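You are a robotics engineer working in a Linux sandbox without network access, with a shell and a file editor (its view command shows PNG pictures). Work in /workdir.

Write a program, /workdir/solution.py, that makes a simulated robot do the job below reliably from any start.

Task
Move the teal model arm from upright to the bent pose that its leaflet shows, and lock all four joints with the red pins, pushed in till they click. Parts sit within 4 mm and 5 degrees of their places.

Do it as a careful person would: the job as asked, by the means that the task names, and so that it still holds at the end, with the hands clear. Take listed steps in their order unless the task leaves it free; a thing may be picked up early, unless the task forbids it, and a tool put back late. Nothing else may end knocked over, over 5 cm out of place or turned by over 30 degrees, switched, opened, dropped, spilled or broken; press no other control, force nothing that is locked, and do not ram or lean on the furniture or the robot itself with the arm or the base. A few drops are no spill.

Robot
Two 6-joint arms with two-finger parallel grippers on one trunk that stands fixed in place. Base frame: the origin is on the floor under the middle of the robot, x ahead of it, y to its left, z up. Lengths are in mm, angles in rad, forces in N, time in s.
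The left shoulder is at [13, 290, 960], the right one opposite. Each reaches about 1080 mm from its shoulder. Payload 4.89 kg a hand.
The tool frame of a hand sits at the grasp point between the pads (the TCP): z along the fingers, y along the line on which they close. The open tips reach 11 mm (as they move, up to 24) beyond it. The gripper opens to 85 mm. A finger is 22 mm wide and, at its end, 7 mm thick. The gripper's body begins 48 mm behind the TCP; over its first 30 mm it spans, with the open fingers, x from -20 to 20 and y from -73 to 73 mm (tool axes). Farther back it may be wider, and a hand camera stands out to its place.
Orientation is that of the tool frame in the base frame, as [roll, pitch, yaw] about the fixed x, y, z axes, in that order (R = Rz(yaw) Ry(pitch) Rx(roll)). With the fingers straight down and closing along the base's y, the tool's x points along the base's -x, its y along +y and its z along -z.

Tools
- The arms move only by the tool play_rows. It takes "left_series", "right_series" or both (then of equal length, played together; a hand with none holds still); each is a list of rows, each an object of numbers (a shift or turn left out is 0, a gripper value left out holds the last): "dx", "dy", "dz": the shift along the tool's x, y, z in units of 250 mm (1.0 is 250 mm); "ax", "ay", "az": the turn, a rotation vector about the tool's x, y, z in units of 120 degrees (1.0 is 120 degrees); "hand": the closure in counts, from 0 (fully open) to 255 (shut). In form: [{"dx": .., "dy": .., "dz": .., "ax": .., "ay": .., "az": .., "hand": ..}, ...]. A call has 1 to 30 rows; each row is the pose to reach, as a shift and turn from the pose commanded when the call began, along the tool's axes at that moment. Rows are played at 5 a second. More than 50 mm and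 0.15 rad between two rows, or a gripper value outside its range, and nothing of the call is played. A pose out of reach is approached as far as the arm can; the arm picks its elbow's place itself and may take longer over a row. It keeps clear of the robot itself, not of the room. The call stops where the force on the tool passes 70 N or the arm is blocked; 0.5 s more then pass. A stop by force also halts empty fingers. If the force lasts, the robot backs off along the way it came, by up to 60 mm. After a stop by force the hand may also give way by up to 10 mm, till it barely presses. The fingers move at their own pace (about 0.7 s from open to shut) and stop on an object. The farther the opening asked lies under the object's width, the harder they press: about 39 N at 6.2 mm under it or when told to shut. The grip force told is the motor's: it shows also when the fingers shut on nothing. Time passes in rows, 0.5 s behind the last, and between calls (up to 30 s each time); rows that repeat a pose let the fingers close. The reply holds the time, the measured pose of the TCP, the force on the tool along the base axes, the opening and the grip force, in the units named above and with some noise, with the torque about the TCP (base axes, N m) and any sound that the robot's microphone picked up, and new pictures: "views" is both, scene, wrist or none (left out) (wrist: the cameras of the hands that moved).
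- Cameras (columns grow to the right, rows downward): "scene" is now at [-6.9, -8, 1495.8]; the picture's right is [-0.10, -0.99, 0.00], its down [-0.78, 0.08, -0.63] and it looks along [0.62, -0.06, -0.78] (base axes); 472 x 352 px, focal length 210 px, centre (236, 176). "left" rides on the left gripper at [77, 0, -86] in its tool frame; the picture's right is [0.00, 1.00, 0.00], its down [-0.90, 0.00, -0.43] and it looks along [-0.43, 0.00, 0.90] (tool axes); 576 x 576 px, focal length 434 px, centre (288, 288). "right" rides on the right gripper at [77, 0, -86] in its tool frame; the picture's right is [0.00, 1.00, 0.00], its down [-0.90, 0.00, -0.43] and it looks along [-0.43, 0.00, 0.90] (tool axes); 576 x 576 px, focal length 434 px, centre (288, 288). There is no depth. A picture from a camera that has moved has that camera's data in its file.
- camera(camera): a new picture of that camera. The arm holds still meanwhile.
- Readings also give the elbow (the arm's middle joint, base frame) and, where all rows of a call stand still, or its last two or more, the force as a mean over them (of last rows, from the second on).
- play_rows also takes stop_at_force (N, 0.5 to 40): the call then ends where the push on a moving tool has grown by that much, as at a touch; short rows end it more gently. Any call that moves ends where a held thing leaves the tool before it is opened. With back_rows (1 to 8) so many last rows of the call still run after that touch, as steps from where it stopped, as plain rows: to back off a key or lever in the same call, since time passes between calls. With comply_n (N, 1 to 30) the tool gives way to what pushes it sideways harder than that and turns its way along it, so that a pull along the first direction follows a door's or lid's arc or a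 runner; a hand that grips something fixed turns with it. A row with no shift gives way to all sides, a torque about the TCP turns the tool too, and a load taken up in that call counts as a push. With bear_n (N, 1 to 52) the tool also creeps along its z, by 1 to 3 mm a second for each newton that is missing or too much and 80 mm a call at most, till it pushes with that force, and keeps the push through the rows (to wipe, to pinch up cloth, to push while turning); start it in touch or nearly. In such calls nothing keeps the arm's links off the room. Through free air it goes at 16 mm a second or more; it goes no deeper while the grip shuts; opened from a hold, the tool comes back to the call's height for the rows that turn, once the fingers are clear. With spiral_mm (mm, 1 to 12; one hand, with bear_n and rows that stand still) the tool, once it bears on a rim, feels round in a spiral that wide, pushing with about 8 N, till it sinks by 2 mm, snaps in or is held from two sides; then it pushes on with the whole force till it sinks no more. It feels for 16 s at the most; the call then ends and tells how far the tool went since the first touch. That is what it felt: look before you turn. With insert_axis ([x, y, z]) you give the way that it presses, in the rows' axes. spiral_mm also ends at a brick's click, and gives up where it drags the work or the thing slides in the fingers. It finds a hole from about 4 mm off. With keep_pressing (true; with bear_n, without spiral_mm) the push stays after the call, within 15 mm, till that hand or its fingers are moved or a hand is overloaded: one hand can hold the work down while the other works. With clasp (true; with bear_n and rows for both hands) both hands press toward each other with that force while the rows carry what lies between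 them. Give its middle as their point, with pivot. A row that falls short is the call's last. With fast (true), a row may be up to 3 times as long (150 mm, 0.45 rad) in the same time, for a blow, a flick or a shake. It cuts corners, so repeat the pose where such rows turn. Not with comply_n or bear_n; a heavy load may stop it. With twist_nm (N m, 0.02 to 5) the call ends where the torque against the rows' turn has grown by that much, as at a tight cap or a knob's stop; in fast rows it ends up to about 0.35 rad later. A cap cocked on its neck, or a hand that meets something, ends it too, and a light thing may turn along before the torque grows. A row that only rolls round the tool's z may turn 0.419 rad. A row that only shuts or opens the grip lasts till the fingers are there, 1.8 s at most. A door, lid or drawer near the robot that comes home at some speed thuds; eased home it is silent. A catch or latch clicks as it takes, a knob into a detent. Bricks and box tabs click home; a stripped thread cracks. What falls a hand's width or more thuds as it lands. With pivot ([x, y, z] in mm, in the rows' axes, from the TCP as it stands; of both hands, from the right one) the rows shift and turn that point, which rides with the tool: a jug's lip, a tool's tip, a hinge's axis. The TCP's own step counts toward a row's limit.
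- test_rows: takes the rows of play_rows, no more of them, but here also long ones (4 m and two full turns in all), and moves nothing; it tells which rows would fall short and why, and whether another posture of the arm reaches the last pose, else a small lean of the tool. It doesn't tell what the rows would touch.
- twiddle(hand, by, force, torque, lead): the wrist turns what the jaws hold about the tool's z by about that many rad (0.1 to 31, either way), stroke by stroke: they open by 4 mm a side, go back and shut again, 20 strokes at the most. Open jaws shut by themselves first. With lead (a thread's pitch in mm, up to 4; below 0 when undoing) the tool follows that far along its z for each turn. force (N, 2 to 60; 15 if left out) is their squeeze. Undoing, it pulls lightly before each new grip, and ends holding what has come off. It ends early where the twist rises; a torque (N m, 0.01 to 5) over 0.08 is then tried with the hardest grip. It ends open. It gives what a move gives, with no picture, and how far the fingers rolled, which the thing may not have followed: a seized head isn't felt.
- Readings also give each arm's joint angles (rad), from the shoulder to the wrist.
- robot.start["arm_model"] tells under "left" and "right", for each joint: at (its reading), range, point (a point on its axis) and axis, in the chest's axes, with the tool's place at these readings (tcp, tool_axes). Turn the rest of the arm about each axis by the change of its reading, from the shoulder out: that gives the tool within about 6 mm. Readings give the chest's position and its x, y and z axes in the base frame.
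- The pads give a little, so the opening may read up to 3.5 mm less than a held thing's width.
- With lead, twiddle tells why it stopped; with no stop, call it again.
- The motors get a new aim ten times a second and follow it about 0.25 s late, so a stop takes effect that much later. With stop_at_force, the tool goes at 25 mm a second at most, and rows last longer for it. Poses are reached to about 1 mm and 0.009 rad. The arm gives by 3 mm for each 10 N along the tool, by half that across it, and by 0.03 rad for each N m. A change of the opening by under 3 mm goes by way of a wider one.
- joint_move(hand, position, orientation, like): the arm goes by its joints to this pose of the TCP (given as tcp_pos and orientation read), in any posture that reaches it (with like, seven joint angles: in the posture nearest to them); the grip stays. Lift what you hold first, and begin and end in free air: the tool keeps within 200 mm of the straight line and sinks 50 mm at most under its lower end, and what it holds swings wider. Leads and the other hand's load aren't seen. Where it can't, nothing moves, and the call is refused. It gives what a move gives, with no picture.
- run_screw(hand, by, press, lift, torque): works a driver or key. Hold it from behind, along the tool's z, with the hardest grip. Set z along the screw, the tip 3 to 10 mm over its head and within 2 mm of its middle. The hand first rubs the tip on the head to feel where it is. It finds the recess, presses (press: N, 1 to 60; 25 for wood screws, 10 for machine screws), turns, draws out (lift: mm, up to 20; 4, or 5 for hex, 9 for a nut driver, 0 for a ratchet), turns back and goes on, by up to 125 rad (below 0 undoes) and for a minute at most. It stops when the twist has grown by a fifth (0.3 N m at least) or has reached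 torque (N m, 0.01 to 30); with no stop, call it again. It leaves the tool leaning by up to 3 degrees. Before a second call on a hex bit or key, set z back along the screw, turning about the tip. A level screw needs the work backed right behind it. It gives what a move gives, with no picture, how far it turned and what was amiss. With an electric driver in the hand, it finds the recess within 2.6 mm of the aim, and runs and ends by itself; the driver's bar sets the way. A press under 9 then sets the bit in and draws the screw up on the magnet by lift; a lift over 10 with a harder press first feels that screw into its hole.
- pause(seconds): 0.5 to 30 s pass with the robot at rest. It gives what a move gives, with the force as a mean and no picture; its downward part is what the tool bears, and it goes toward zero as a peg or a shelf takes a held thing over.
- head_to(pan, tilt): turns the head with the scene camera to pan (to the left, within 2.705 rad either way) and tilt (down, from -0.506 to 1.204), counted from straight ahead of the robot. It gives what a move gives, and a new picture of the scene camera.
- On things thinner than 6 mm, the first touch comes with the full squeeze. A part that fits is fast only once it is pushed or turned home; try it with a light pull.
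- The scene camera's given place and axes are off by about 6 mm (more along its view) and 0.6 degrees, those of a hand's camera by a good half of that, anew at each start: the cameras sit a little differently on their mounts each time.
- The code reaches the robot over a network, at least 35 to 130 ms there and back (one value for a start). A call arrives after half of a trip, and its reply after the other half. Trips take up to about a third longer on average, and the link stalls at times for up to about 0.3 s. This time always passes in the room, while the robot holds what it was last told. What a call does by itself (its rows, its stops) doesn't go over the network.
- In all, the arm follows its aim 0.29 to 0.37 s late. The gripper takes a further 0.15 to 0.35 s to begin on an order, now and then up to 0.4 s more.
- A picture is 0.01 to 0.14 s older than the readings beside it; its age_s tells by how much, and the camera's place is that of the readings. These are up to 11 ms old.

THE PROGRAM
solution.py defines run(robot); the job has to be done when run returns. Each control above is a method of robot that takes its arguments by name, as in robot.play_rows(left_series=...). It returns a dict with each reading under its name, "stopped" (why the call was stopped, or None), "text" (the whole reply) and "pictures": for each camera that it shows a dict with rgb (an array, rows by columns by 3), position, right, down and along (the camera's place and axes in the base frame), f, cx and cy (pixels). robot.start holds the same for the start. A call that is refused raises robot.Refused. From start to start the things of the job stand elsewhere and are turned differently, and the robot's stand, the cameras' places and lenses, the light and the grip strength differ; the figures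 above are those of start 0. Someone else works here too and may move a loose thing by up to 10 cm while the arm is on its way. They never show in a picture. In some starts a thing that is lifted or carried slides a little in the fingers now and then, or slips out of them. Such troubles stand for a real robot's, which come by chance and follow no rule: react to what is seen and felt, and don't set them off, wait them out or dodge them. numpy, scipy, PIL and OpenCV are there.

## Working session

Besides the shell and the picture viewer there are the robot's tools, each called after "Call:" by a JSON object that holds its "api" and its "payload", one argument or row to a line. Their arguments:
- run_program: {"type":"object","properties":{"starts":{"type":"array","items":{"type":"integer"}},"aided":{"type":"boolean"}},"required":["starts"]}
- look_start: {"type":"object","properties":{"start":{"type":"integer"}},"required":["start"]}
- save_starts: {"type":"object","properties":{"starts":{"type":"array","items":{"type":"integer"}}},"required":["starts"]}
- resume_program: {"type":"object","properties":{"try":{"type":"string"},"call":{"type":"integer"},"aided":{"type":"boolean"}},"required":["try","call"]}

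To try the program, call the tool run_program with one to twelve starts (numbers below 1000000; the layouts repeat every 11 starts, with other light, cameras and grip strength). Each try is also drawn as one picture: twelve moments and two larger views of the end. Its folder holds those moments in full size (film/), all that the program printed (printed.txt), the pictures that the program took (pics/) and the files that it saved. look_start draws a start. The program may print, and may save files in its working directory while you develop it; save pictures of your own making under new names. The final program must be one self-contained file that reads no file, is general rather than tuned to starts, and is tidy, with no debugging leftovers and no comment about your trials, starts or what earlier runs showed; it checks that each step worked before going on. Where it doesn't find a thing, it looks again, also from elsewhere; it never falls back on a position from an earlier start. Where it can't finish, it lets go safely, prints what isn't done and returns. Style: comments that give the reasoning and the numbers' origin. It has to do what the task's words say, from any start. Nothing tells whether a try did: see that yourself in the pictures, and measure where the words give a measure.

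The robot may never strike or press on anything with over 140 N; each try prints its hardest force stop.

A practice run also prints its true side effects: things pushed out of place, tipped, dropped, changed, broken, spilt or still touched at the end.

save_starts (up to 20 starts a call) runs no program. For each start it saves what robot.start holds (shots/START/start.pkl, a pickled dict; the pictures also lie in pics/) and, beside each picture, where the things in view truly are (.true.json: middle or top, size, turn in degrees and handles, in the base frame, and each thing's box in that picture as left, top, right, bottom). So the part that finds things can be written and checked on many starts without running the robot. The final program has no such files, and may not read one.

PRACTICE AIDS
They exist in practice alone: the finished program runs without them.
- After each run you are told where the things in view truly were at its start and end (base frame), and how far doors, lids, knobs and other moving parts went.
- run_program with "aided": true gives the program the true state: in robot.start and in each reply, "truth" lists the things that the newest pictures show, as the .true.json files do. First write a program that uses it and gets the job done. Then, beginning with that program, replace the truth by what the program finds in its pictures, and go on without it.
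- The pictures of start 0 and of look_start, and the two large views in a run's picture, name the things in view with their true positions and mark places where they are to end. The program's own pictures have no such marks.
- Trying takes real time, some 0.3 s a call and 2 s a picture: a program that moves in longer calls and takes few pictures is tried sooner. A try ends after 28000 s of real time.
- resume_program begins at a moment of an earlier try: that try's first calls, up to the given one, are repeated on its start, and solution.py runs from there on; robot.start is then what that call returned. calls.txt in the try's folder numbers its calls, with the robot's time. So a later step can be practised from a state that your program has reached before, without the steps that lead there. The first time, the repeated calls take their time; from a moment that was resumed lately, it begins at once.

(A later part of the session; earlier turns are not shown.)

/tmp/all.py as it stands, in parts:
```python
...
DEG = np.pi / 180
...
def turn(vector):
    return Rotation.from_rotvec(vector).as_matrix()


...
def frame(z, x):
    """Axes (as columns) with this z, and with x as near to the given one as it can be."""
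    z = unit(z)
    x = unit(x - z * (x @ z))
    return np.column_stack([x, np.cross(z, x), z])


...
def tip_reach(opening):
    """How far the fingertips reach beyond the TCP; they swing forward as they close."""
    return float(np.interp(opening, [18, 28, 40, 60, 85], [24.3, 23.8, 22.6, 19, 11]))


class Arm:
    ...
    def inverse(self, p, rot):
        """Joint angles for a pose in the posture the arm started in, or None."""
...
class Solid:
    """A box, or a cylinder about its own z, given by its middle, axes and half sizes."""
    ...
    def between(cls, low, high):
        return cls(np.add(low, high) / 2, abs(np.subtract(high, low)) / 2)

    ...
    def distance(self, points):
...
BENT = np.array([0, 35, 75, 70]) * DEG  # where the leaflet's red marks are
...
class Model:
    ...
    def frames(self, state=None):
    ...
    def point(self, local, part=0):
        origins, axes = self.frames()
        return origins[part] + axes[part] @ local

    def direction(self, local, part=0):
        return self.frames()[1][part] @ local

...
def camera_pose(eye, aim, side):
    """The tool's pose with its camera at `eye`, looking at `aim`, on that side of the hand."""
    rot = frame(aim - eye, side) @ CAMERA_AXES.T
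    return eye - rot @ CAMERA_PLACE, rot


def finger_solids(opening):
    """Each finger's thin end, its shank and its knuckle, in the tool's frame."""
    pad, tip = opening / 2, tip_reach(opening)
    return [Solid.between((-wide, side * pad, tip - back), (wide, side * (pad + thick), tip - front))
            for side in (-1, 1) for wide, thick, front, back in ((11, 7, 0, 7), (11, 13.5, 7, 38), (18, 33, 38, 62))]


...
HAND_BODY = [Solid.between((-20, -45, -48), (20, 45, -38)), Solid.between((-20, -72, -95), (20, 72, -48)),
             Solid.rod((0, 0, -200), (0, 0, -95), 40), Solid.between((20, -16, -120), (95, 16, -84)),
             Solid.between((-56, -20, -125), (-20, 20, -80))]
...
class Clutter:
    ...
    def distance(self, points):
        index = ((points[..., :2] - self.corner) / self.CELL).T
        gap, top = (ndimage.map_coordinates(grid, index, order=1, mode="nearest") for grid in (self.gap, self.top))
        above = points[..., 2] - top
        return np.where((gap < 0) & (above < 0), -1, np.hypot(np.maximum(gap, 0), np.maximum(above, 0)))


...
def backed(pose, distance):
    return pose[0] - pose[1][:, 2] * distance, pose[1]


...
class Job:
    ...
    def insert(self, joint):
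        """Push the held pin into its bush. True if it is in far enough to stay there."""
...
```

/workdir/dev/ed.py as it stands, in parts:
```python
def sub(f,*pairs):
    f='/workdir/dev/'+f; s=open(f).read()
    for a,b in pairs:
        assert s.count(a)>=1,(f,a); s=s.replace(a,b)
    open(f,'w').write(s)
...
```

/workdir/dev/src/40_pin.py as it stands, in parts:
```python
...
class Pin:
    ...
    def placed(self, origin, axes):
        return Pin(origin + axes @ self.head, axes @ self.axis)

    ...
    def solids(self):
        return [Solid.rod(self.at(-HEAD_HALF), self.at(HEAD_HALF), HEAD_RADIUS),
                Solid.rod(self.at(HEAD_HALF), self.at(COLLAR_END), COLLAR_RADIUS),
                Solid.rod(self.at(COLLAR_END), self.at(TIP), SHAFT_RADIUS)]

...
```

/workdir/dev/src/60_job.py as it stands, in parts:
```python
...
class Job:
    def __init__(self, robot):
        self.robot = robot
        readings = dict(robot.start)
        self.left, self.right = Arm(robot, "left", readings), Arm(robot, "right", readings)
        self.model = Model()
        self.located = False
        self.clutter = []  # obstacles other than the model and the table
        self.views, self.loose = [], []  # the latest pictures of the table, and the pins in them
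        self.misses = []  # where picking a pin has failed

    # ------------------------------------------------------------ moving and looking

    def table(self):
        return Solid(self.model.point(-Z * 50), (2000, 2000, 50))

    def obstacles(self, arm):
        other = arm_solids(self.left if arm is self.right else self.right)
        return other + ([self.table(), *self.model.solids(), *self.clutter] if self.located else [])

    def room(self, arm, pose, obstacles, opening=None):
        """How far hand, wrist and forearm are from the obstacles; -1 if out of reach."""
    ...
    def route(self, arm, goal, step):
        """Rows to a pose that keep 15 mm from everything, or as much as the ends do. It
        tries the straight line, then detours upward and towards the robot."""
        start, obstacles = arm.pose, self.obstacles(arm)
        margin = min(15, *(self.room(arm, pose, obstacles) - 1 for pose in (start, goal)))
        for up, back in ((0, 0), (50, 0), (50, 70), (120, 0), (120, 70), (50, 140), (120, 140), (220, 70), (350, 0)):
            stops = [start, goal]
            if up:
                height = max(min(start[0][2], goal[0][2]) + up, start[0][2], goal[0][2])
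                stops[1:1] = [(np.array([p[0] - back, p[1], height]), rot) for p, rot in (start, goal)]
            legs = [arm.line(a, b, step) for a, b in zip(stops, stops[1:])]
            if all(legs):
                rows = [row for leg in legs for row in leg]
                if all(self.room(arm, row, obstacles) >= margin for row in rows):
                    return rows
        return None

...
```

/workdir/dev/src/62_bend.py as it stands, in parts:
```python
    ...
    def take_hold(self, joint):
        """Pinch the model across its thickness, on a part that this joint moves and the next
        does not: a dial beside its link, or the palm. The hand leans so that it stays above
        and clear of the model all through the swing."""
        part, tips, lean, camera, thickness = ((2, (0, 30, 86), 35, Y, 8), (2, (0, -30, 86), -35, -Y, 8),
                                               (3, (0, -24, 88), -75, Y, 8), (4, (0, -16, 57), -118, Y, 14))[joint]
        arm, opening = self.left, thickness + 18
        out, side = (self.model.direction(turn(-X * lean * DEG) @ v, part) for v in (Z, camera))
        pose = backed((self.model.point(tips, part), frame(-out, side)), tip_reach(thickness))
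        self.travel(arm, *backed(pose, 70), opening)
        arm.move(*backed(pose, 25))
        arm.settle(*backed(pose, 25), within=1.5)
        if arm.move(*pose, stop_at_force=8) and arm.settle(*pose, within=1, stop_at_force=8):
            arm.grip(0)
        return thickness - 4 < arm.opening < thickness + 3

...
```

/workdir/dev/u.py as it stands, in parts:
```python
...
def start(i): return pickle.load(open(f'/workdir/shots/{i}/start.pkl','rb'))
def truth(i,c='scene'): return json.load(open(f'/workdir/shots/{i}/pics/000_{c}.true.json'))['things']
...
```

```bash
cd /workdir/dev; cat src/64_fetch.py src/66_set.py
```

```text
    # ------------------------------------------------------------ fetching a pin

    def look_down(self, spot, heights):
        """A picture from straight above a spot, the hand on whichever side has room."""
        spot = np.r_[spot[:2], self.model.table]
        poses = (camera_pose(spot + Z * height, spot, turn(Z * heading * DEG) @ X)
                 for height in heights for heading in (-35, 0, -70, 35, 70, -110))
        return self.look(self.right, poses, 25, 85)

    def note(self, picture):
        """Add a picture of the table to what is known of it; returns the pins that it shows."""
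        if picture is None:
            return []
        pins = find_pins(picture, self.model)
        self.views.append(picture)
        # An earlier pin stays on the list unless it was seen anew, or bare table in its place.
        self.loose = pins + [old for old in self.loose if all(norm((old.head - new.head)[:2]) > 14 for new in pins)
                             and picture.sample(picture.table_colour * 1.0, picture.project(old.head[None]))[0] < 0.5]
        self.clutter = [Clutter(self.model, self.views, self.loose)]
        log("pins", *[(p.head.round(1).tolist(), p.axis.round(2).tolist(), round(float(p.match), 2)) for p in pins])
        return pins

    def survey(self):
        """Look over the table: beside the model first, then all round it until a pin shows."""
        self.views, self.loose = [], []
        spots = ((-70, -160), (60, -190), (-130, 0), (-40, -340), (60, -90), (-70, 130), (70, 130), (110, 0))
        for count, spot in enumerate(spots):
            self.note(self.look_down(self.model.point((*spot, 0)), (290, 350, 430)))
            if self.loose and count >= 1:
                return
        raise Failed("no loose pin was found")

    def around(self, pin):
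        """What the fingers must miss near this pin, the table aside."""
        others = [s for other in self.loose if norm(other.head - pin.head) > 8 for s in other.solids()]
        return [*self.model.solids(), *self.clutter, *others]

    def plan_grasp(self, pin):
        """The best way to lift a pin, as (score, pose, opening), or None if the fingers do not
        fit. Room counts up to 4 mm; every departure from a deep, centred, upright grip costs."""
        if abs(pin.axis[2]) > 0.7:  # it stands: come slanting down from the robot's side
            sides = [(abs(a) / 60, turn(Z * a * DEG) @ -X) for a in (0, -30, 30, -60, 60, 90)]
            slants = [(0, np.copysign(50 * DEG, -pin.axis[2]))]
        else:
            sides = [(abs(a) / 10, turn(pin.axis * a * DEG) @ Z) for a in (0, -7, 7, -13, 13)]
            slants = [(abs(a) / 20, a * DEG) for a in (0, -15, 15, -30, 30)]
        choices = itertools.product(sides, slants, ((0, 1), (0.1, -1)),
                                    [(abs(s) / 6, s) for s in (0, -4, 4, -8, 8, 11)],
                                    ((0, 7.5), (0.8, 5), (1.6, 3.3)), ((0, 30), (1, 23)))
        near, table, best = self.around(pin), [self.table()], None
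        for cost, (*how, opening) in sorted(((sum(c for c, _ in choice), [v for _, v in choice]) for choice in choices),
                                            key=lambda item: item[0]):
            if best and 4 - cost <= best[0]:
                break
            pose = grasp_pose(pin, *how)
            fingers = pose[0] + finger_points(opening) @ pose[1].T
            if clearance(fingers, table) < 1.2:
                continue
            gap = clearance(fingers, near)
            if gap < 1.3 or best and min(gap, 4) - cost <= best[0]:
                continue
            gap = min(gap, *(self.room(self.right, backed(pose, back), near, opening) for back in (0, 10, 25)),
                      self.room(self.right, backed(pose, 50), near, opening) - 6)
            if gap >= 1.3 and (not best or min(gap, 4) - cost > best[0]):
                best = min(gap, 4) - cost, pose, opening
        return best

    def choose_pin(self):
        """The pin that is easiest to lift, measured from close above; None if it has gone."""
        def ease(pin):
            plan = self.plan_grasp(pin)
            return (plan[0] if plan else -5) - 3 * sum(norm(pin.head - miss) < 12 for miss in self.misses)

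        self.survey()
        return self.look_closer(max(self.loose, key=ease))

    def look_closer(self, pin):
        pins = self.note(self.look_down(pin.head, (170, 210, 260, 330)))
        nearest = min(pins, key=lambda p: norm(p.head - pin.head), default=None)
        if nearest is None or norm((nearest.head - pin.head)[:2]) > 40:
            self.misses.append(pin.head)
            return None
        return nearest

    def roll_clear(self, pin):
        """A pin lies too near to something for a finger to pass: set the shut fingertips on its
        head and roll it towards the side with more room. It goes half as far as they do."""
        arm, near = self.right, self.around(pin)
        across = unit(np.cross(Z, pin.axis))

        def width(way):
            steps = np.arange(10, 60, 2)
            free = [clearance(np.array([pin.at(s) + way * step - Z * 3 for s in (-10, 0, 10)]), near) > 1 for step in steps]
            return np.argmin(free + [False])

        way = max((across, -across), key=width)
        for lead, slant, camera in itertools.product((6, 2, -2, -5), (0, 20, -20), (1, -1)):
            rot = frame(turn(across * slant * DEG) @ -Z, way * camera)
            start = backed((pin.head + Z * (HEAD_RADIUS + 7 * abs(np.sin(slant * DEG))) - way * lead, rot), tip_reach(0))
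            stroke = way * 2 * (lead + 9)  # until the pin is 2 mm from the tips' trailing edge
            if all(self.room(arm, (start[0] + shift, rot), near, 0) > least
                   for shift, least in ((0, 1.3), (stroke, 1.3), (-rot[:, 2] * 20, 1.3), (-rot[:, 2] * 50, 7))):
                break
        else:
            self.misses.append(pin.head)
            return
        log("roll", way, lead, slant)
        self.travel(arm, *backed(start, 50), 0)
        if arm.move(*backed(start, 3), stop_at_force=5) and arm.settle(*backed(start, 3), stop_at_force=5):
            arm.play([arm.pose] * 6, bear_n=4)
            arm.move(arm.pose[0] + stroke, step=2, bear_n=4)
        arm.move(*backed(arm.pose, 50))

    def pick(self, pin, plan, allowed):
        """Grip a pin by the pose that `plan` gives for it, after a last look from 50 mm off;
        it may have moved by `allowed` mm. True if it is in the fingers."""
        arm = self.right
        pose, opening = plan(pin)
        self.travel(arm, *backed(pose, 50), opening)
        picture = self.picture(arm)
        seen = fit_resting([picture], pin, self.model)
        if seen.match < 0.4:
            seen = min(find_pins(picture, self.model), key=lambda p: norm(p.head - pin.head), default=seen)
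        log("pick", pin.head, seen.head, seen.axis, seen.match, "open", opening, "tool z", pose[1][:, 2])
        if seen.match < 0.3 or norm(seen.head - pin.head) > allowed or seen.axis @ pin.axis < 0.9:
            self.misses.append(pin.head)
            return False
        pose = plan(seen)[0]
        arm.move(*backed(pose, 40))
        # Aim sideways while the tips are still above the head, then sink, ready to stop.
        if (arm.move(*backed(pose, 20), stop_at_force=6) and arm.settle(*backed(pose, 20), stop_at_force=6)
                and arm.move(*backed(pose, 1), step=4, stop_at_force=6)):
            arm.settle(*pose, within=0.9, stop_at_force=6)
        if norm(arm.pose[0] - pose[0]) < 3.5:
            arm.grip(0)
        if self.holds():
            # The pads centre the head and set it square to their line of closing.
            held = seen.seen_from(*arm.pose)
            arm.load = Pin(held.head * (1, 0, 1), held.axis * (1, 0, 1))
            out = Z if abs(seen.axis[2]) > 0.7 or allowed > 10 else -arm.pose[1][:, 2]
            arm.move(arm.pose[0] + out * 55, step=12, stop_at_force=15)
            return self.holds()
        self.misses.append(pin.head)
        arm.grip(opening)
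        arm.move(*backed(arm.pose, 50))
        return False

    def holds(self):
        """The opening reads up to 3.5 mm under the head's 18 mm."""
        arm = self.right
        if 14 < arm.opening < 20.5 and "left the tool" not in (arm.stopped or ""):
            return True
        arm.load = None
        return False

    def lay_out(self):
        """Lay the held pin on the free table in front of the model, pointing at it if the grip
        allows. Returns where it lies, or None if it was lost on the way."""
        arm, model = self.right, self.model
        obstacles = [*model.solids(), *self.clutter,
                     *(s for pin in self.loose if norm(pin.head - self.taken) > 8 for s in pin.solids())]
        for way, spot in itertools.product((X, -X), ((-145, -10), (-145, 30), (-145, -50), (-145, 70), (-145, -90))):
            pin = Pin(model.point((*spot, HEAD_RADIUS)), model.direction(way))
            pose = holding(arm.load, pin, Z)
            slanted = self.slanted(Pin(pin.head, model.direction(X)))[0]
            if (clearance(np.array([pin.at(-HEAD_HALF), pin.at(TIP)]) + Z * 5, obstacles) > 28
                    and all(self.room(arm, p, obstacles, 34) > 2.5 for p in (pose, slanted))):
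                break
        else:
            raise Failed("no free place to lay a pin")
        self.travel(arm, pose[0] + Z * 45, pose[1])
        if not self.holds():
            return None
        if arm.move(pose[0] + Z * 8, pose[1], stop_at_force=4) and self.holds():
            arm.move(pose[0] - Z * 3, pose[1], step=1.5, stop_at_force=3)
        lost = not self.holds()
        arm.load = None
        arm.grip(34)
        arm.move(arm.pose[0] + Z * 50)
        return None if lost else pin

    @staticmethod
    def slanted(pin):
        """The grip for setting a pin. At 50 degrees the hand stays off the model for the level
        pins and the wrist off the table for the upright one, and the camera sees pin and bush."""
        return grasp_pose(pin, Z, 50 * DEG, 1, -1.5, 7.5), 32

    def fetch_pin(self):
        """End with a pin in the slanted grip. Loose pins point any way, so each is first lifted
        from above and laid out where that grip has room."""
        for _ in range(8):
            pin = self.choose_pin()
            plan = pin and self.plan_grasp(pin)
            for _ in range(4):
                if plan or not pin:
                    break
                self.roll_clear(pin)
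                self.loose = [other for other in self.loose if norm(other.head - pin.head) > 8]
                self.views = []
                pin = self.look_closer(pin)
                plan = pin and self.plan_grasp(pin)
            if not plan:
                continue
            _, (p, rot), opening = plan
            self.taken = pin.head
            if not self.pick(pin, lambda seen: ((p + seen.head - pin.head, rot), opening), 4):
                continue
            laid = self.lay_out()
            if laid and laid.axis @ self.model.direction(X) > 0 and self.pick(laid, self.slanted, 30):
                return
        raise Failed("no pin could be picked up")

    # ------------------------------------------------------------ setting a pin

    def outward(self, joint):
        """The side of a pin on which the hand stands: in front of the upright one, else above."""
        return Z if joint else self.model.direction(-X)

    def aimed(self, joint, short):
        """The tool's pose with the held pin in line with its bush, `short` mm from home."""
        seat = self.model.seat(joint)
        return holding(self.right.load, Pin(seat.at(-short), seat.axis), self.outward(joint))

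    def short_of_home(self, joint, pin):
        seat = self.model.seat(joint)
        return (seat.head - pin.head) @ seat.axis

    def check_load(self):
        """Measure bush and pin in one picture, as the pin may have slid between the pads."""
        arm = self.right
        picture = self.picture(arm)
        self.model.loosen(0.3 * DEG)
        found = self.model.update([picture], (4, 2, 2))
        pose = arm.pose
        seen = fit_pin([picture], arm.load.placed(*pose), (2, 0.4, 2), (0.1, 0.01, 0.1), pose[1])
        held = seen.seen_from(*pose)
        log("load", arm.load.head, arm.load.axis, "seen", held.head, held.axis, seen.match, "tip", held.at(TIP) - arm.load.at(TIP), found, self.model.angles / DEG)
        if seen.match > 0.3 and norm(held.at(TIP) - arm.load.at(TIP)) > 2:
            arm.load = held

    def insert(self, joint):
        """Push the held pin into its bush. True if it is in far enough to stay there."""
        arm, shaft = self.right, TIP - COLLAR_END
        self.travel(arm, *self.aimed(joint, shaft + 35))
        arm.snapped = False
        for _ in range(3):
            if not self.holds():
                return False
            arm.move(*self.aimed(joint, shaft + 8), stop_at_force=6)
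            if not self.holds():
                return False
            self.check_load()
            arm.settle(*self.aimed(joint, shaft + 3), within=0.6, stop_at_force=6)
            if not self.holds():
                return False
            # The catch takes about 9 N, and the arm gives 2.5 mm for each 10 N.
            arm.move(*self.aimed(joint, -6), step=2, stop_at_force=16)
            if not arm.snapped and self.holds():
                inward = arm.pose[1].T @ self.model.seat(joint).axis
                arm.play([arm.pose] * 3, bear_n=18, spiral_mm=4, insert_axis=inward.tolist())
            if not self.holds():
                return arm.snapped
            short = self.short_of_home(joint, arm.load.placed(*arm.pose))
            log("pushed", short, arm.snapped)
            if arm.snapped or short < 5:
                return True
            arm.move(arm.pose[0] - self.model.seat(joint).axis * (shaft + 10 - short), step=4)
        return False

    def seen_in_bush(self, joint):
        """How far the pin in this bush is from home, by a picture; None if there is none."""
        picture, seat = self.picture(self.right), self.model.seat(joint)
        axes = frame(seat.axis, self.outward(joint))
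        fits = [fit_pin([picture], Pin(seat.at(-short), seat.axis), (0.7, 0.7, 4), (0.04, 0.04, 0.01), axes)
                for short in (0, 6, 12)]
        best = max(fits, key=lambda fit: fit.match)
        log("bush", joint, (best.head - seat.head) @ axes, best.match)
        return self.short_of_home(joint, best) if best.match > 0.35 else None

    def press_home(self, joint, short):
        """Push on the head's end with the leading edge of the shut fingertips."""
        arm, seat = self.right, self.model.seat(joint)
        rot = grasp_pose(seat, self.outward(joint), 50 * DEG, 1, 0, 7.5)[1]
        home = seat.at(-HEAD_HALF) - rot @ (11, 0, tip_reach(0))
        before = home - seat.axis * (short + 10)
        arm.move(before - seat.axis * 20, rot, opening=0)
        arm.move(before, rot)
        arm.settle(before, rot, within=1)
        arm.move(home + seat.axis * 8, rot, step=2, stop_at_force=22)
        arm.move(before - seat.axis * 5, rot)
        arm.move(*backed(arm.pose, 30), opening=34)

    def lock(self, joint):
        """Fetch a pin and set it in this joint, until it has been heard or seen to be home."""
        arm = self.right
        for _ in range(5):
            self.fetch_pin()
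            if not self.insert(joint) and arm.load:
                self.lay_out()
                self.bend(joint)
                continue
            arm.load = None
            arm.grip(30)
            arm.move(*backed(arm.pose, 45))
            if self.confirm(joint):
                self.model.pinned.append(joint)
                return
        raise Failed(f"the {JOINTS[joint]}'s pin did not go home")

    def confirm(self, joint):
        arm = self.right
        for pressed in range(4):
            short = self.seen_in_bush(joint)
            if short is None:
                return arm.snapped
            if short < 1.5 and (arm.snapped or pressed):
                return True
            self.press_home(joint, max(short, 0))
        raise Failed(f"the {JOINTS[joint]}'s pin is in its bush but will not go home")

    # ------------------------------------------------------------ the whole job

    def work(self):
        # Away from the middle first: the left hand starts between the head and the model.
        self.left.move(self.left.pose[0] + (-30, 60, 10))
        self.park_left()
        self.locate_model()
        for joint in range(4):
            self.bend(joint)
            self.lock(joint)
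        picture = self.look_at_model((-270, 30, 220), (0, 50, 100), -Z)
        self.model.loosen(1 * DEG)
        self.model.update([picture])
        log("end", self.model.angles / DEG)


def run(robot):
    job = Job(robot)
    try:
        job.work()
    except (Failed, robot.Refused) as reason:
        print("Not done:", reason)
        raise
```

```bash
cd /workdir/dev; cat harness.py build.sh ed.py env.py u.py mock.py; ls /workdir /workdir/runs
```

```text
# ---- development harness (not part of the final program)
import pickle as _pk, time as _tm, traceback as _tb
_LOG = open('log.txt', 'w'); _PICS = []; _T = [0]
def log(*a): print(*[np.round(x, 2).tolist() if isinstance(x, np.ndarray) else (round(float(x), 2) if isinstance(x, (float, np.floating)) else x) for x in a], file=_LOG, flush=True)
class _Proxy:
    def __init__(s, r): s.r = r; s.start = r.start; s.Refused = r.Refused; s.last = dict(r.start); s.truth = r.start.get('truth'); s.n = 0
    def __getattr__(s, name):
        def call(**k):
            import sys
            f = sys._getframe(1); names = []
            while f and len(names) < 5:
                if f.f_code.co_name not in ('play', 'move', 'picture', 'look', '<module>', '<listcomp>', '<genexpr>'): names.append(f.f_code.co_name)
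                if f.f_code.co_name == 'run': break
                f = f.f_back
            who = '<'.join(names[:3]); s.n += 1
            r = getattr(s.r, name)(**k); s.last.update(r)
            if r.get('truth'): s.truth = r['truth']
            if name == 'play_rows':
                h = 'left' if 'left_series' in k else 'right'
                extra = [l for l in r['text'].split('\n') if not l.startswith(('left_', 'right_', 'chest', 'head', 't:', 'right joints', 'left joints', 'stopped'))]
                log(f'#{s.n} t={r["t"]:.0f}', h[0], who, len(k[h + '_series']), r[h + '_tcp_pos'], 'F', r[h + '_ft_force'], 'w', r[h + '_grip_width'], (r['stopped'] or '')[:60], *[e[:150] for e in extra])
            for c, p in (r.get('pictures') or {}).items():
                h = c if c != 'scene' else 'right'
                _PICS.append(dict({k: v for k, v in p.items() if k != 'rgb'}, png=cv2.imencode('.png', p['rgb'], [cv2.IMWRITE_PNG_COMPRESSION, 1])[1], cam=c, tag=who, truth=r.get('truth'), width=s.last[h + '_grip_width'],
                                  tcp=(np.array(s.last[h + '_tcp_pos']), Rotation.from_euler('xyz', s.last[h + '_orientation']).as_matrix())))
                tr = r.get('truth') or []
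                log(f'#{s.n} pic', len(_PICS) - 1, c, who, ' '.join(x['name'][10] + str(x.get('now')) if 'model arm' in x['name'] else '(%d,%d,%d y%d t%d)' % (*x['centre'], x['yaw'], x['tilt']) for x in tr if 'model arm' in x['name'] or 'lock' in x['name']))
            return r
        return call
_run = run
def run(robot):
    t0 = _tm.process_time()
    try: _run(_Proxy(robot))
    except Exception: log(_tb.format_exc()); print(_tb.format_exc()[-120:])
    finally: log('cpu', _tm.process_time() - t0); _pk.dump(_PICS, open('pics.pkl', 'wb'))
cd /workdir/dev; cat src/*.py $1 harness.py > ../solution.py; python -m py_compile ../solution.py
def sub(f,*pairs):
    f='/workdir/dev/'+f; s=open(f).read()
    for a,b in pairs:
        assert s.count(a)>=1,(f,a); s=s.replace(a,b)
    open(f,'w').write(s)
def cut(f,a,b,new):
    f='/workdir/dev/'+f; s=open(f).read(); i=s.index(a); j=s.index(b,i) if b else len(s); open(f,'w').write(s[:i]+new+s[j:])
import glob,sys,os
sys.path.insert(0,'/workdir/dev')
open('/tmp/all.py','w').write(''.join(open(_f).read() for _f in sorted(glob.glob('/workdir/dev/src/*.py')))); exec(compile(open('/tmp/all.py').read(),'/tmp/all.py','exec'))
import u
np.set_printoptions(precision=2,suppress=True,linewidth=160)
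def log(*a): pass
def tpins(t): return [Pin(np.array(x['centre'])-12*a,a) for x in t if x['name']=='lock pin' for a in [np.array([-np.sin(x['yaw']*DEG),np.cos(x['yaw']*DEG),0]) if x['tilt']>45 else -Z]]
def draw(pic,m,scale=1):
    im=np.ascontiguousarray(pic.rgb.astype(np.uint8)); f,uf,seen,ac=m.match(pic,m.state,2); n,fa=m.placed_edges(m.state)[:2]; uv=pic.project(np.where(uf[:,None],fa,n))
    for g,w in zip(f,uv): cv2.circle(im,(int(np.clip(w[0],-9,999)),int(np.clip(w[1],-9,999))),1,(255,255,0) if g else (255,0,255),-1)
    return im
import numpy as np, pickle, json
from PIL import Image
def start(i): return pickle.load(open(f'/workdir/shots/{i}/start.pkl','rb'))
def truth(i,c='scene'): return json.load(open(f'/workdir/shots/{i}/pics/000_{c}.true.json'))['things']
def ray(p,u,v):
    d=np.array(p['along'])+np.array(p['right'])*(u-p['cx'])/p['f']+np.array(p['down'])*(v-p['cy'])/p['f']
    return d/np.linalg.norm(d)
def onz(p,u,v,z):
    d=ray(p,u,v); o=np.array(p['position']); return o+d*(z-o[2])/d[2]
def proj(p,X):
    d=np.asarray(X,float)-np.array(p['position'])
    z=d@np.array(p['along'])
    return np.stack([p['cx']+p['f']*(d@np.array(p['right']))/z,p['cy']+p['f']*(d@np.array(p['down']))/z],-1)
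def load(path):
    p=json.load(open(path[:-4]+'.json'))
    for k in ('position','right','down','along'): p[k]=np.array(p[k])
    p['rgb']=np.array(Image.open(path).convert('RGB')); return p
def sheet(ims,out,cols=3,scale=1):
    ims=[Image.fromarray(i) if isinstance(i,np.ndarray) else (Image.open(i).convert('RGB') if isinstance(i,str) else i) for i in ims]
    if scale!=1: ims=[i.resize((int(i.width*scale),int(i.height*scale)),Image.LANCZOS) for i in ims]
    w=max(i.width for i in ims);h=max(i.height for i in ims)
    W=Image.new('RGB',(w*min(cols,len(ims)),h*((len(ims)+cols-1)//cols)))
    for k,i in enumerate(ims): W.paste(i,(w*(k%cols),h*(k//cols)))
    W.save(out)
import cv2,glob
def run(n):
    d=sorted(glob.glob(f'/workdir/runs/{n}*'))[0]
    P=pickle.load(open(d+'/pics.pkl','rb'))
    for p in P:
        if 'png' in p: p['rgb']=cv2.imdecode(p.pop('png'),1)
    return P
"""kinematic stand-in for the robot with a flat-colour renderer"""
from env import *
import env,time,copy
def cast(s,eye,rays):
    o=(eye-s.middle)@s.axes; d=rays@s.axes; d=np.where(abs(d)<1e-9,1e-9,d)
    a,b=(-s.half-o)/d,(s.half-o)/d; lo,hi=np.minimum(a,b),np.maximum(a,b)
    if s.cylinder:
        A=(d[:,:2]**2).sum(1);B=d[:,:2]@o[:2];D=B*B-A*(o[:2]@o[:2]-s.half[0]**2); r=np.sqrt(np.maximum(D,0))
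        t0=np.maximum((-B-r)/A,lo[:,2]); t1=np.where(D>0,np.minimum((-B+r)/A,hi[:,2]),-1)
    else: t0,t1=lo.max(1),hi.min(1)
    return np.where((t0<t1)&(t0>0),t0,np.inf)
T_,G_,R_,D_,S_=(30,95,100),(130,126,118),(165,35,30),(35,33,33),(150,145,148)
class Mock:
    class Refused(Exception): pass
    def __init__(s,i,seed=0):
        s.rng=np.random.default_rng(seed+i); st=u.start(i); s.start=st; s.S={k:v for k,v in st.items() if k not in('pictures','arm_model')}
        s.arms={h:Arm(None,h,dict(st)) for h in('left','right')}
        for a in s.arms.values(): a.readings=s.S
        s.m=Model(); s.m.state[:5]=655,-5,720,0,45*DEG
        T={(t['name'],tuple(t['centre'])):t for c in('scene','right','left') for t in u.truth(i,c)}.values()
        s.pins=tpins(T)+([Pin(np.array([690,-105,729.]),X)] if i==3 else []); h=[t for t in T if t['name']=='pin holder'][0]
        s.holder=Solid(h['centre'],np.array(h['size'])/2,turn(Z*h['yaw']*DEG)); s.leaf=Solid((871,-293,853),(1,210,153),turn(Y*30*DEG))
        s.tab=Solid.between((455,-587,690),(995,208,720)); s.wall=[Solid.between((0,-650,0),(1000,-600,2000)),Solid.between((1000,-650,0),(1050,900,2000)),Solid.between((350,215,700),(990,900,762))]
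        s.mount={h:s.rng.normal(size=6)*([2]*3+[.004]*3) for h in('left','right','scene')}; s.held=None; s.part=None; s.home=[]; s.worst={}; s.t=0
    def shapes(s,c):
        L=[(s.tab,(160,143,118)),(s.holder,(95,93,95)),(s.leaf,(160,153,142))]; O,A=s.m.frames(); B=Solid.between; rod=Solid.rod
        def add(k,sol,c): L.append((sol.placed(O[k],A[k]),c))
        add(0,B((-70,-70,0),(70,70,8)),S_); add(0,rod(Z*8,Z*38.6,54.6),D_); add(0,B((-55.7,-1.9,28),(-50,1.9,38)),R_)
        add(1,rod(Z*38.6,Z*47,54.7),T_); add(1,B((26,-30,47),(33,30,80)),T_); add(1,B((-54,-1.9,46),(-42,1.9,47.1)),R_); add(1,rod(DISC_BUSH-Z*4,DISC_BUSH,7.45),S_)
        for k,p in enumerate(PIVOTS):
            add(k+1,rod(p+X*6,p+X*14,36),G_); add(k+1,B((5.9,-1.9,-35.4),(7,1.9,-27)).placed(p,turn(-X*BENT[k+1])),R_)
            add(k+2,B((-4,-15.8,0),(4,15.8,43 if k==2 else 50)),T_); add(k+2,rod(-X*4,X*4,15.8),T_); add(k+2,rod(-X*6.2,X*0,10.45),D_); add(k+2,rod(LINK_BUSH,Z*24,7.45),S_)
        add(4,B((-7,-27,43),(7,27,58)),D_)
        for p in s.pins: L+=[(rod(p.at(-11),p.at(10),9),R_),(rod(p.at(-12),p.at(11),8),R_),(p.solids()[1],R_),(p.solids()[2],S_)]
        for a in s.arms.values(): L+=[(x.placed(*a.pose),D_) for x in finger_solids(a.opening)+(HAND_BODY[:3] if a.side!=c else [])]
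        return L
    def shot(s,c):
        if c=='scene': return s.start['pictures']['scene']
        p,R=s.arms[c].pose; A=R@frame(CAMERA_AXES[:,2],Y); d=dict(position=p+R@CAMERA_PLACE,right=A[:,0],down=A[:,1],along=A[:,2],f=434,cx=288,cy=288,rgb=np.zeros((576,576,3),np.uint8))
        pic=Picture(d,s.mount[c]); rays=pic.rays(np.stack(np.meshgrid(np.arange(576),np.arange(576)),-1)+.5); eye,ax=pic.view(); z=np.full((576,576),np.inf); im=np.full((576,576,3),(160,150,155),np.float32)
        for sol,col in s.shapes(c):
            C=sol.corners(.5); dep=(C-eye)@ax[:,2]
            if dep.max()<1: continue
            uv=pic.project(C); lo,hi=(np.clip(uv.min(0)-2,0,576).astype(int),np.clip(uv.max(0)+2,0,576).astype(int)) if dep.min()>1 else ((0,0),(576,576))
            w=np.s_[lo[1]:hi[1],lo[0]:hi[0]]; r=rays[w]
            if r.size: t=cast(sol,eye,r.reshape(-1,3)).reshape(r.shape[:2]); k=t<z[w]; z[w][k]=t[k]; im[w][k]=col
        d['rgb']=np.clip(cv2.GaussianBlur(im,(0,0),.7)+s.rng.normal(size=im.shape),0,255).astype(np.uint8); return d
    def camera(s,camera): return dict(pictures={camera:s.shot(camera)},stopped=None,text='')
    def head_to(s,pan,tilt): return s.camera('scene')
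    def pause(s,seconds): return dict(s.S,text='',stopped=None)
    def setp(s,h,p,R):
        q=s.arms[h].inverse(p,R)
        if q is None: s.worst['unreachable '+h]=(p.round(),R[:,2].round(2),R[:,0].round(2))
        else:
            if abs(q[5]-s.S[h+'_joint angles'][6])>1: s.worst['roll jump']=p
            s.S[h+'_joint angles']=np.insert(q,2,0).tolist()
        s.S[h+'_tcp_pos']=p.round(2).tolist(); s.S[h+'_orientation']=Rotation.from_matrix(R).as_euler('xyz').tolist()
        if h=='right' and s.held: n=s.held[1].placed(p,R); s.held[0].head,s.held[0].axis=n.head,n.axis
    def play_rows(s,left_series=None,right_series=None,stop_at_force=None,bear_n=None,**k):
        h='left' if left_series else 'right'; a=s.arms[h]; rows=left_series or right_series; p0,R0=a.pose; text='';stop=None; err=s.rng.normal(size=3)*.4*(abs(rows[-1]['dx'])+abs(rows[-1]['dy'])+abs(rows[-1]['dz'])>1e-6); prev=p0,R0
        assert len(rows)<=30
        import traceback; who='<'.join([f.name for f in traceback.extract_stack()[::-1] if f.name not in('play_rows','call','play','move','settle','travel','look')][:2])+str(len(s.home))
        for r in rows:
            p=p0+R0@[r['dx'],r['dy'],r['dz']]*250; R=R0@turn(np.array([r['ax'],r['ay'],r['az']])*120*DEG)
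            if norm(p-prev[0])>50 or norm(rotvec(R@prev[1].T))>.15: raise s.Refused('step')
            step=p-prev[0]; prev=p,R; p=p+err; s.t+=.2
            if h=='right' and s.held and stop_at_force:
                n=s.held[1].placed(p,R)
                if n.head[2]<728.9 and step[2]<0: p=p+Z*(729-n.head[2]); stop='force changed'
                for j in range(4):
                    t=s.m.seat(j); sh=(t.head-n.head)@t.axis; off=norm(np.cross(n.at(TIP)-t.head,t.axis))
                    if off<8 and abs(sh)<20 and step@t.axis>0:
                        if off>2: p=p-t.axis*(20-sh); stop='force changed'; s.worst['missed']=off
                        elif sh<=0: p=p+t.axis*sh; stop='force changed'; text='heard: snap'; s.home.append(j); s.worst[f'off{j}']=round(float(off),1)
            if bear_n and h=='right' and a.opening<5:
                pin=min(s.pins,key=lambda q:norm(q.head-p)); pin.head=pin.head+step*(.5,.5,0); pin.head[2]=support(s.m,pin.head)+9
            old=a.pose; s.setp(h,p,R)
            if h=='left' and s.part:
                j=1 if s.part==2 and 0 in s.home else 0 if s.part==2 else s.part-1
                s.m.state[4+j]+=rotvec(R@old[1].T)@s.m.direction(-X if j else Z,j+1)*.97
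            if 'hand' in r and (r is rows[-1] or len(rows)>4): s.hand(h,85.3*(1-r['hand']/255))
            pts=p+hand_points(round(a.opening))@R.T; links=a.forward(a.read('joint angles')[a.MOVING])[2][2:]
            pinned=[x for q in s.pins if not(s.held and q is s.held[0]) and not (h=='right' and norm(q.head-p)<45) for x in q.solids()]
            sol=s.m.solids()
            if h=='left' and s.part: sol=[x for x in sol if x.distance(p+R[:,2]*20)>3]
            for name,ob in (('model',sol),('holder',[s.holder]),('leaf',[s.leaf]),('table',[s.tab]),('room',s.wall),('pins',pinned),('arm',arm_solids(s.arms['left' if h=='right' else 'right']))):
                if ob: c=min(clearance(pts,ob),clearance(links,ob)-65); key=h[0]+' '+name; s.worst[key]=min(s.worst.get(key,(999,)),(round(float(c),1),who))
            if stop: break
        s.S['t']=s.t=s.t+.6; return dict(s.S,text=text,stopped=stop)
    def hand(s,h,w):
        a=s.arms[h]; p,R=a.pose
        if w<10 and a.opening>w+5:
            if h=='right' and not s.held:
                for pin in s.pins:
                    l=pin.seen_from(p,R)
                    if abs(l.head[0])<22 and abs(l.head[1])<a.opening/2-8 and 5<l.head[2]<30 and a.opening>18: s.held=pin,Pin(l.head*(1,0,1),l.axis*(1,0,1))
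            if h=='left':
                for k in (2,3,4):
                    if s.m.parts[k][2].placed(*[v[k] for v in s.m.frames()]).distance(p+R[:,2]*21)<1: s.part=k
        if h=='right' and s.held:
            if w<18: w=17.7
            else:
                pin=s.held[0]; s.held=None
                if pin.head[2]<745: pin.head[2]=729; pin.axis=unit(pin.axis*(1,1,0))
        if h=='left' and s.part:
            if w<15: w=14 if s.part==4 else 8
            else: s.part=None
        s.S[h+'_grip_width']=w
if __name__=='__main__':
    for i in map(int,sys.argv[1:]):
        os.makedirs(f'/workdir/runs/mock{i}_',exist_ok=True); os.chdir(f'/workdir/runs/mock{i}_'); G={}
        exec(compile(open('/workdir/solution.py').read(),'solution.py','exec'),G); M=Mock(i); t=time.time(); G['run'](M)
        print(i,'home',M.home,'q',M.m.angles/DEG,'t',int(M.t),'real',int(time.time()-t),{k:v for k,v in M.worst.items() if not isinstance(v,tuple) or len(v)>2 or v[0]<25},flush=True)
/workdir:
__pycache__
dev
pics
runs
shots
solution.py
start0

/workdir/runs:
002_start1
003_start0
004_start0
005_start2
006_start2
007_start2
008_start2
009_start2
010_start2
010_start5
010_start6
011_start0
012_start1
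012_start7
012_start8
012_start9
mock0_
mock1_
mock5_
mock6_
mock7_
mock8_
```

View /workdir/start0/pics/000_scene.png

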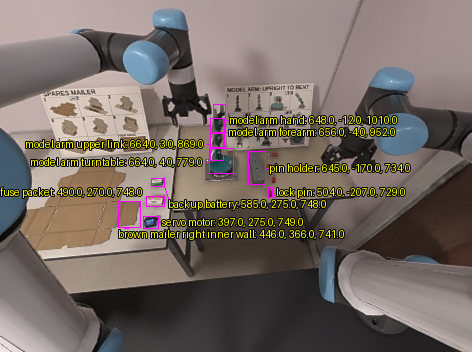

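```bash
cd /workdir/dev; cat > t7.py <<'EOF'
from env import *
st=u.start(0); 
class R: start=st
J=Job(R); m=J.model; m.state[:5]=655,-5,720,0,0; J.located=True; arm=J.left
nb=Solid.between((350,215,700),(990,900,762))
def ev(joint,part,tips,lean,camera,th):
    out=[]
    m.pinned=list(range(joint))
    for a in np.linspace(45*DEG if joint==0 else 0,BENT[joint],6):
        m.state[4:8]=0; m.state[4:4+joint]=BENT[:joint]; m.state[4+joint]=a
        o,side=(m.direction(turn(-X*lean*DEG)@v,part) for v in (Z,camera))
        pose=backed((m.point(tips,part),frame(-o,side)),tip_reach(th))
        q=arm.inverse(*pose); q2=arm.inverse(*backed(pose,70))
        if q is None or q2 is None: return 'unreach at %d'%(a/DEG)
        sol=[x for x in m.solids() if x.distance(pose[0]+pose[1][:,2]*20)>3]
        aim=(m.frames()[0][joint+1]-m.state[:3])+[(0,0,85),(0,15,30),(0,30,10),(0,10,-10)][joint]
        w=camera_pose(m.point(aim+(-240,-60,130 if joint==0 else 80)),m.point(aim),-Z)
        rh=[s.placed(*w) for s in finger_solids(85)+HAND_BODY]
        out.append([min(J.room(arm,backed(pose,b),sol,op) for b,op in ((0,th),(0,th+18),(15,th+18),(30,th+18))),min(J.room(arm,backed(pose,b),[nb],th) for b in (0,70)),J.room(arm,pose,rh,th),q[4],q[5]])
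    out=np.array(out); return out[:,:3].min(0).round(1),out[[0,-1],3].round(2),out[[0,-1],4].round(2)
for j,part,th,tipsL,leans in ((1,2,8,[(0,30,86),(0,30,92)],(35,20,10)),(2,3,8,[(0,-24,88),(0,-26,84),(0,-27,90)],(-75,-60,-85)),(3,4,14,[(0,-16,57),(0,-18,55)],(-118,-128,-105))):
  for tips in tipsL:
    for lean in leans:
        for cam in (Y,-Y): print(j,tips,lean,cam[1],ev(j,part,np.array(tips),lean,cam,th))
EOF
python t7.py
```

```text
1 (0, 30, 86) 35 1.0 (array([ 5.2, 42.8, 40.3]), array([0.97, 0.35]), array([-1.36, -1.73]))
1 (0, 30, 86) 35 -1.0 (array([-1. , 42.8, 40.3]), array([0.97, 0.35]), array([1.78, 1.41]))
1 (0, 30, 86) 20 1.0 (array([-6.3, 47.3, 44.2]), array([1.23, 0.61]), array([-1.29, -1.57]))
1 (0, 30, 86) 20 -1.0 (array([-3. , 47.3, 44.2]), array([1.23, 0.61]), array([1.85, 1.57]))
1 (0, 30, 86) 10 1.0 (array([-25.1,  41.1,  41.7]), array([1.41, 0.79]), array([-1.24, -1.5 ]))
1 (0, 30, 86) 10 -1.0 (array([-25.1,  41.1,  41.7]), array([1.41, 0.79]), array([1.9 , 1.64]))
1 (0, 30, 92) 35 1.0 (array([ 5.2, 47.1, 41.1]), array([0.97, 0.35]), array([-1.36, -1.75]))
1 (0, 30, 92) 35 -1.0 (array([-1. , 47.1, 41.1]), array([0.97, 0.35]), array([1.78, 1.39]))
1 (0, 30, 92) 20 1.0 (array([-2.7, 44.3, 40.2]), array([1.23, 0.61]), array([-1.29, -1.58]))
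1 (0, 30, 92) 20 -1.0 (array([-3. , 44.3, 40.2]), array([1.23, 0.61]), array([1.85, 1.56]))
1 (0, 30, 92) 10 1.0 (array([-25.1,  45.4,  41. ]), array([1.41, 0.79]), array([-1.24, -1.51]))
1 (0, 30, 92) 10 -1.0 (array([-25.1,  45.4,  41. ]), array([1.41, 0.79]), array([1.9 , 1.63]))
2 (0, -24, 88) -75 1.0 (array([ 5.4, 40.5, 43.4]), array([2.15, 0.96]), array([-0.9 , -1.58]))
2 (0, -24, 88) -75 -1.0 (array([ 5.4, 40.5, 43.4]), array([2.15, 0.96]), array([2.24, 1.57]))
2 (0, -24, 88) -60 1.0 (array([ 2.7, 54.8, 40.7]), array([1.96, 0.7 ]), array([-1.06, -1.71]))
2 (0, -24, 88) -60 -1.0 (array([ 2.7, 54.8, 40.7]), array([1.96, 0.7 ]), array([2.09, 1.43]))
2 (0, -24, 88) -85 1.0 (array([ 7.2, 54.8, 42.5]), array([2.27, 1.14]), array([-0.78, -1.5 ]))
2 (0, -24, 88) -85 -1.0 (array([ 7.2, 54.8, 42.5]), array([2.27, 1.14]), array([2.36, 1.64]))
2 (0, -26, 84) -75 1.0 (array([ 7.4, 42.5, 41.7]), array([2.15, 0.96]), array([-0.9 , -1.57]))
2 (0, -26, 84) -75 -1.0 (array([ 7.4, 42.5, 41.7]), array([2.15, 0.96]), array([2.24, 1.57]))
2 (0, -26, 84) -60 1.0 (array([ 4.7, 56.7, 44.6]), array([1.96, 0.7 ]), array([-1.05, -1.7 ]))
2 (0, -26, 84) -60 -1.0 (array([ 4.7, 56.7, 44.6]), array([1.96, 0.7 ]), array([2.09, 1.44]))
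2 (0, -26, 84) -85 1.0 (array([ 9.2, 56.9, 40.4]), array([2.27, 1.14]), array([-0.77, -1.5 ]))
2 (0, -26, 84) -85 -1.0 (array([ 9.2, 56.9, 40.4]), array([2.27, 1.14]), array([2.37, 1.65]))
2 (0, -27, 90) -75 1.0 (array([ 8.4, 42.4, 46.1]), array([2.15, 0.96]), array([-0.9 , -1.58]))
2 (0, -27, 90) -75 -1.0 (array([ 8.4, 42.4, 46.1]), array([2.15, 0.96]), array([2.24, 1.56]))
2 (0, -27, 90) -60 1.0 (array([ 5.7, 56.7, 43. ]), array([1.96, 0.7 ]), array([-1.05, -1.72]))
2 (0, -27, 90) -60 -1.0 (array([ 5.7, 56.7, 43. ]), array([1.96, 0.7 ]), array([2.09, 1.42]))
2 (0, -27, 90) -85 1.0 (array([10.2, 56.6, 44.7]), array([2.27, 1.14]), array([-0.78, -1.51]))
2 (0, -27, 90) -85 -1.0 (array([10.2, 56.6, 44.7]), array([2.27, 1.14]), array([2.36, 1.64]))
3 (0, -16, 57) -118 1.0 (array([ 2. , -1.6, 51.7]), array([1.71, 0.51]), array([-1.34, -1.88]))
3 (0, -16, 57) -118 -1.0 (array([ 2. , 30.9, 51.7]), array([1.71, 0.51]), array([1.81, 1.26]))
3 (0, -16, 57) -128 1.0 (array([ 2. , 23.2, 44.8]), array([1.87, 0.67]), array([-1.26, -1.74]))
3 (0, -16, 57) -128 -1.0 (array([ 2. , 51.5, 44.8]), array([1.87, 0.67]), array([1.89, 1.4 ]))
3 (0, -16, 57) -105 1.0 (array([  4.5, -29.7,  41.6]), array([1.48, 0.32]), array([-1.43, -2.2 ]))
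3 (0, -16, 57) -105 -1.0 (array([ 4.5,  4.3, 41.6]), array([1.48, 0.32]), array([1.71, 0.94]))
3 (0, -18, 55) -118 1.0 (array([ 2. ,  0.4, 51.5]), array([1.71, 0.51]), array([-1.33, -1.89]))
3 (0, -18, 55) -118 -1.0 (array([ 2. , 32.9, 51.5]), array([1.71, 0.51]), array([1.81, 1.25]))
3 (0, -18, 55) -128 1.0 (array([ 2. , 25.2, 46.6]), array([1.87, 0.67]), array([-1.25, -1.75]))
3 (0, -18, 55) -128 -1.0 (array([ 2. , 53.5, 46.6]), array([1.87, 0.67]), array([1.89, 1.39]))
3 (0, -18, 55) -105 1.0 (array([  2. , -30.3,  40.4]), array([1.48, 0.32]), array([-1.43, -2.21]))
3 (0, -18, 55) -105 -1.0 (array([ 2. ,  6.3, 40.4]), array([1.48, 0.32]), array([1.71, 0.93]))
```

```bash
cd /workdir/dev; python - <<'EOF'
from ed import *
sub('src/62_bend.py',("""((2, (0, 30, 86), 35, Y, 8), (2, (0, -30, 86), -35, -Y, 8),
                                               (3, (0, -24, 88), -75, Y, 8), (4, (0, -16, 57), -118, Y, 14))[joint]""",
"""((2, (0, 30, 86), 35, Y, 8), (2, (0, 30, 86), 35, Y, 8),
                                               (3, (0, -26, 87), -80, -Y, 8), (4, (0, -16, 57), -118, -Y, 14))[joint]"""))
sub('src/60_job.py',("""        return other + ([self.table(), *self.model.solids(), *self.clutter] if self.located else [])
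""","""        if not self.located:
            return other
        # The room is not looked at beyond the table's working part, so the arms stay out of it.
        unseen = [Solid(self.model.point(middle), half, self.model.frames()[1][0])
                  for middle, half in (((0, -1560, 0), (2000, 1000, 2000)), ((1300, 0, 0), (1000, 2000, 2000)))]
        return [*other, *unseen, self.table(), *self.model.solids(), *self.clutter]
"""),
("""        margin = min(15, *(self.room(arm, pose, obstacles) - 1 for pose in (start, goal)))
""","""        if self.room(arm, goal, obstacles) < 0:
            return None
        margin = min(15, *(self.room(arm, pose, obstacles) - 1 for pose in (start, goal)))
"""),
("""        self.misses = []  # where picking a pin has failed
""","""        self.misses = []  # where picking a pin has failed
        self.taken = None  # where the pin in hand came from
"""))
EOF
grep -n "around(pin)" src/*.py; sh build.sh; python - <<'EOF'
import sys; sys.path.insert(0,'/workdir/dev')
import u
for i in range(11):
    T={(t['name'],tuple(t['centre'])):t for c in('scene','right','left') for t in u.truth(i,c)}.values()
    print(i,[(tuple(int(v) for v in t['centre']),int(t['yaw']),int(t['tilt'])) for t in T if t['name'] in('lock pin',)],[(tuple(int(v) for v in t['centre'][:2]),int(t['yaw'])) for t in T if t['name']=='pin holder'])
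EOF
```

```text
src/64_fetch.py:50:        near, table, best = self.around(pin), [self.table()], None
src/64_fetch.py:88:        arm, near = self.right, self.around(pin)
0 [((504, -207, 729), -91, 90), ((723, -267, 729), -11, 90), ((647, -247, 729), 173, 90), ((574, -242, 729), -105, 90)] [((645, -170), -90)]
1 [((592, -123, 729), 109, 90), ((522, -184, 729), -7, 90), ((646, -256, 729), 37, 90), ((582, -279, 729), -56, 90)] [((645, -170), -90)]
2 [((720, -110, 729), -99, 90), ((591, -286, 729), 123, 90), ((737, -258, 729), -109, 90), ((641, -230, 729), 78, 90)] [((645, -170), -90)]
3 [((602, -121, 729), -80, 90), ((746, -230, 729), -13, 90), ((626, -259, 729), -87, 90)] [((645, -170), -90)]
4 [((525, -114, 729), -153, 90), ((569, -246, 729), 59, 90), ((732, -114, 729), -106, 90), ((645, -253, 729), -143, 90)] [((645, -170), -90)]
5 [((654, -284, 729), 20, 90), ((757, -200, 729), 162, 90), ((518, -206, 729), -152, 90), ((596, -98, 729), -112, 90)] [((645, -170), -90)]
6 [((664, -129, 729), 116, 90), ((636, -276, 729), 40, 90), ((568, -242, 729), -132, 90), ((719, -136, 729), -113, 90)] [((645, -170), -90)]
7 [((638, -74, 737), -127, 90), ((511, -203, 729), -163, 90), ((725, -258, 729), 128, 90), ((649, -221, 729), 150, 90)] [((645, -170), -90)]
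8 [((729, -251, 729), -148, 90), ((638, -88, 730), 28, 94), ((608, -296, 729), -88, 90), ((676, -115, 729), 51, 90)] [((645, -170), -90)]
9 [((509, -159, 729), -59, 90), ((716, -114, 729), -161, 90), ((537, -218, 752), 69, 2), ((728, -248, 729), 122, 90)] [((610, -180), -83)]
10 [((550, -262, 729), -8, 90), ((529, -195, 729), 55, 90), ((654, -276, 729), -48, 90), ((751, -128, 729), -157, 90)] [((645, -170), -90)]
```

Call:
{"api": "run_program", "payload": {
  "starts": [0],
  "aided": true
}}

```text
start 0: the program ran to its end; ended at 519 s after 262 calls; force stops 0; side effects: none; picture: runs/013_start0/film.png
truly, at the start (base frame, mm): lock pin middle [504.0, -207.0, 729.0], turned -91.0 degrees; lock pin middle [723.0, -267.0, 729.0], turned -11.0 degrees; lock pin middle [647.0, -247.0, 729.0], turned 173.0 degrees; lock pin middle [574.0, -242.0, 729.0], turned -105.0 degrees; model arm hand middle [648.0, -12.0, 1010.0], turned to -0.0 degrees (shut -15.0, open 90.0); model arm forearm middle [656.0, -4.0, 952.0], turned to -0.0 degrees (shut -15.0, open 95.0); model arm upper link middle [664.0, 3.0, 869.0], turned to -0.0 degrees (shut -15.0, open 55.0); model arm turntable middle [664.0, 4.0, 779.0], turned to 45.0 degrees (shut -20.0, open 65.0); backup battery middle [585.0, 275.0, 748.0], turned -87.0 degrees; fuse packet middle [490.0, 270.0, 748.0], turned -95.0 degrees; pin holder middle [645.0, -170.0, 734.0], turned -90.0 degrees; servo motor middle [397.0, 275.0, 749.0], turned -84.0 degrees; brown mailer right inner wall middle [446.0, 366.0, 741.0], turned to 0.0 degrees (shut 90.0, open 0.0)
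truly, at the end (base frame, mm): lock pin middle [646.0, 67.0, 870.0], turned -90.0 degrees; lock pin middle [621.0, -36.0, 774.0], turned 52.0 degrees; lock pin middle [637.0, 121.0, 826.0], turned -90.0 degrees; lock pin middle [656.0, 9.0, 828.0], turned -90.0 degrees; model arm upper link middle [667.0, 30.0, 858.0], turned to 35.1 degrees (shut -15.0, open 55.0); model arm forearm middle [657.0, 99.0, 858.0], turned to 75.1 degrees (shut -15.0, open 95.0); model arm hand middle [646.0, 121.0, 816.0], turned to 70.0 degrees (shut -15.0, open 90.0); model arm turntable middle [668.0, -5.0, 779.0], turned to -0.3 degrees (shut -20.0, open 65.0); fuse packet middle [490.0, 270.0, 748.0], turned -95.0 degrees; backup battery middle [585.0, 275.0, 748.0], turned -87.0 degrees; servo motor middle [397.0, 275.0, 749.0], turned -84.0 degrees; pin holder middle [645.0, -170.0, 734.0], turned -90.0 degrees; brown mailer right inner wall middle [446.0, 366.0, 741.0], turned to 0.0 degrees (shut 90.0, open 0.0); brown mailer right wall top middle [446.0, 400.0, 741.0], turned to 0.0 degrees (shut 90.0, open 0.0); brown mailer right outer wall middle [446.0, 435.0, 741.0], turned to -0.0 degrees (shut 90.0, open 0.0); brown mailer right back ear middle [534.0, 445.0, 741.0], turned to 0.0 degrees (shut 90.0, open 0.0)
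truly, parts that move: model arm hand turns from -15 (shut) to 90 (open) degrees: -0 at the start, -0 to 70.2 on the way, 70 at the end; model arm forearm turns from -15 (shut) to 95 (open) degrees: -0 at the start, -0 to 75.3 on the way, 75.1 at the end; model arm upper link turns from -15 (shut) to 55 (open) degrees: -0 at the start, -0.2 to 35.2 on the way, 35.1 at the end; model arm turntable turns from -20 (shut) to 65 (open) degrees: 45 at the start, -1.5 to 45.3 on the way, -0.3 at the end; brown mailer right inner wall turns from 90 (shut) to 0 (open) degrees: 0 at the start, 0 to 0 on the way, 0 at the end; brown mailer right wall top turns from 90 (shut) to 0 (open) degrees: 0 at the start, 0 to 0 on the way, 0 at the end; brown mailer right back ear turns from 90 (shut) to 0 (open) degrees: 0 at the start, 0 to 0 on the way, 0 at the end; brown mailer right outer wall turns from 90 (shut) to 0 (open) degrees: -0 at the start, -0 to -0 on the way, -0 at the end
```

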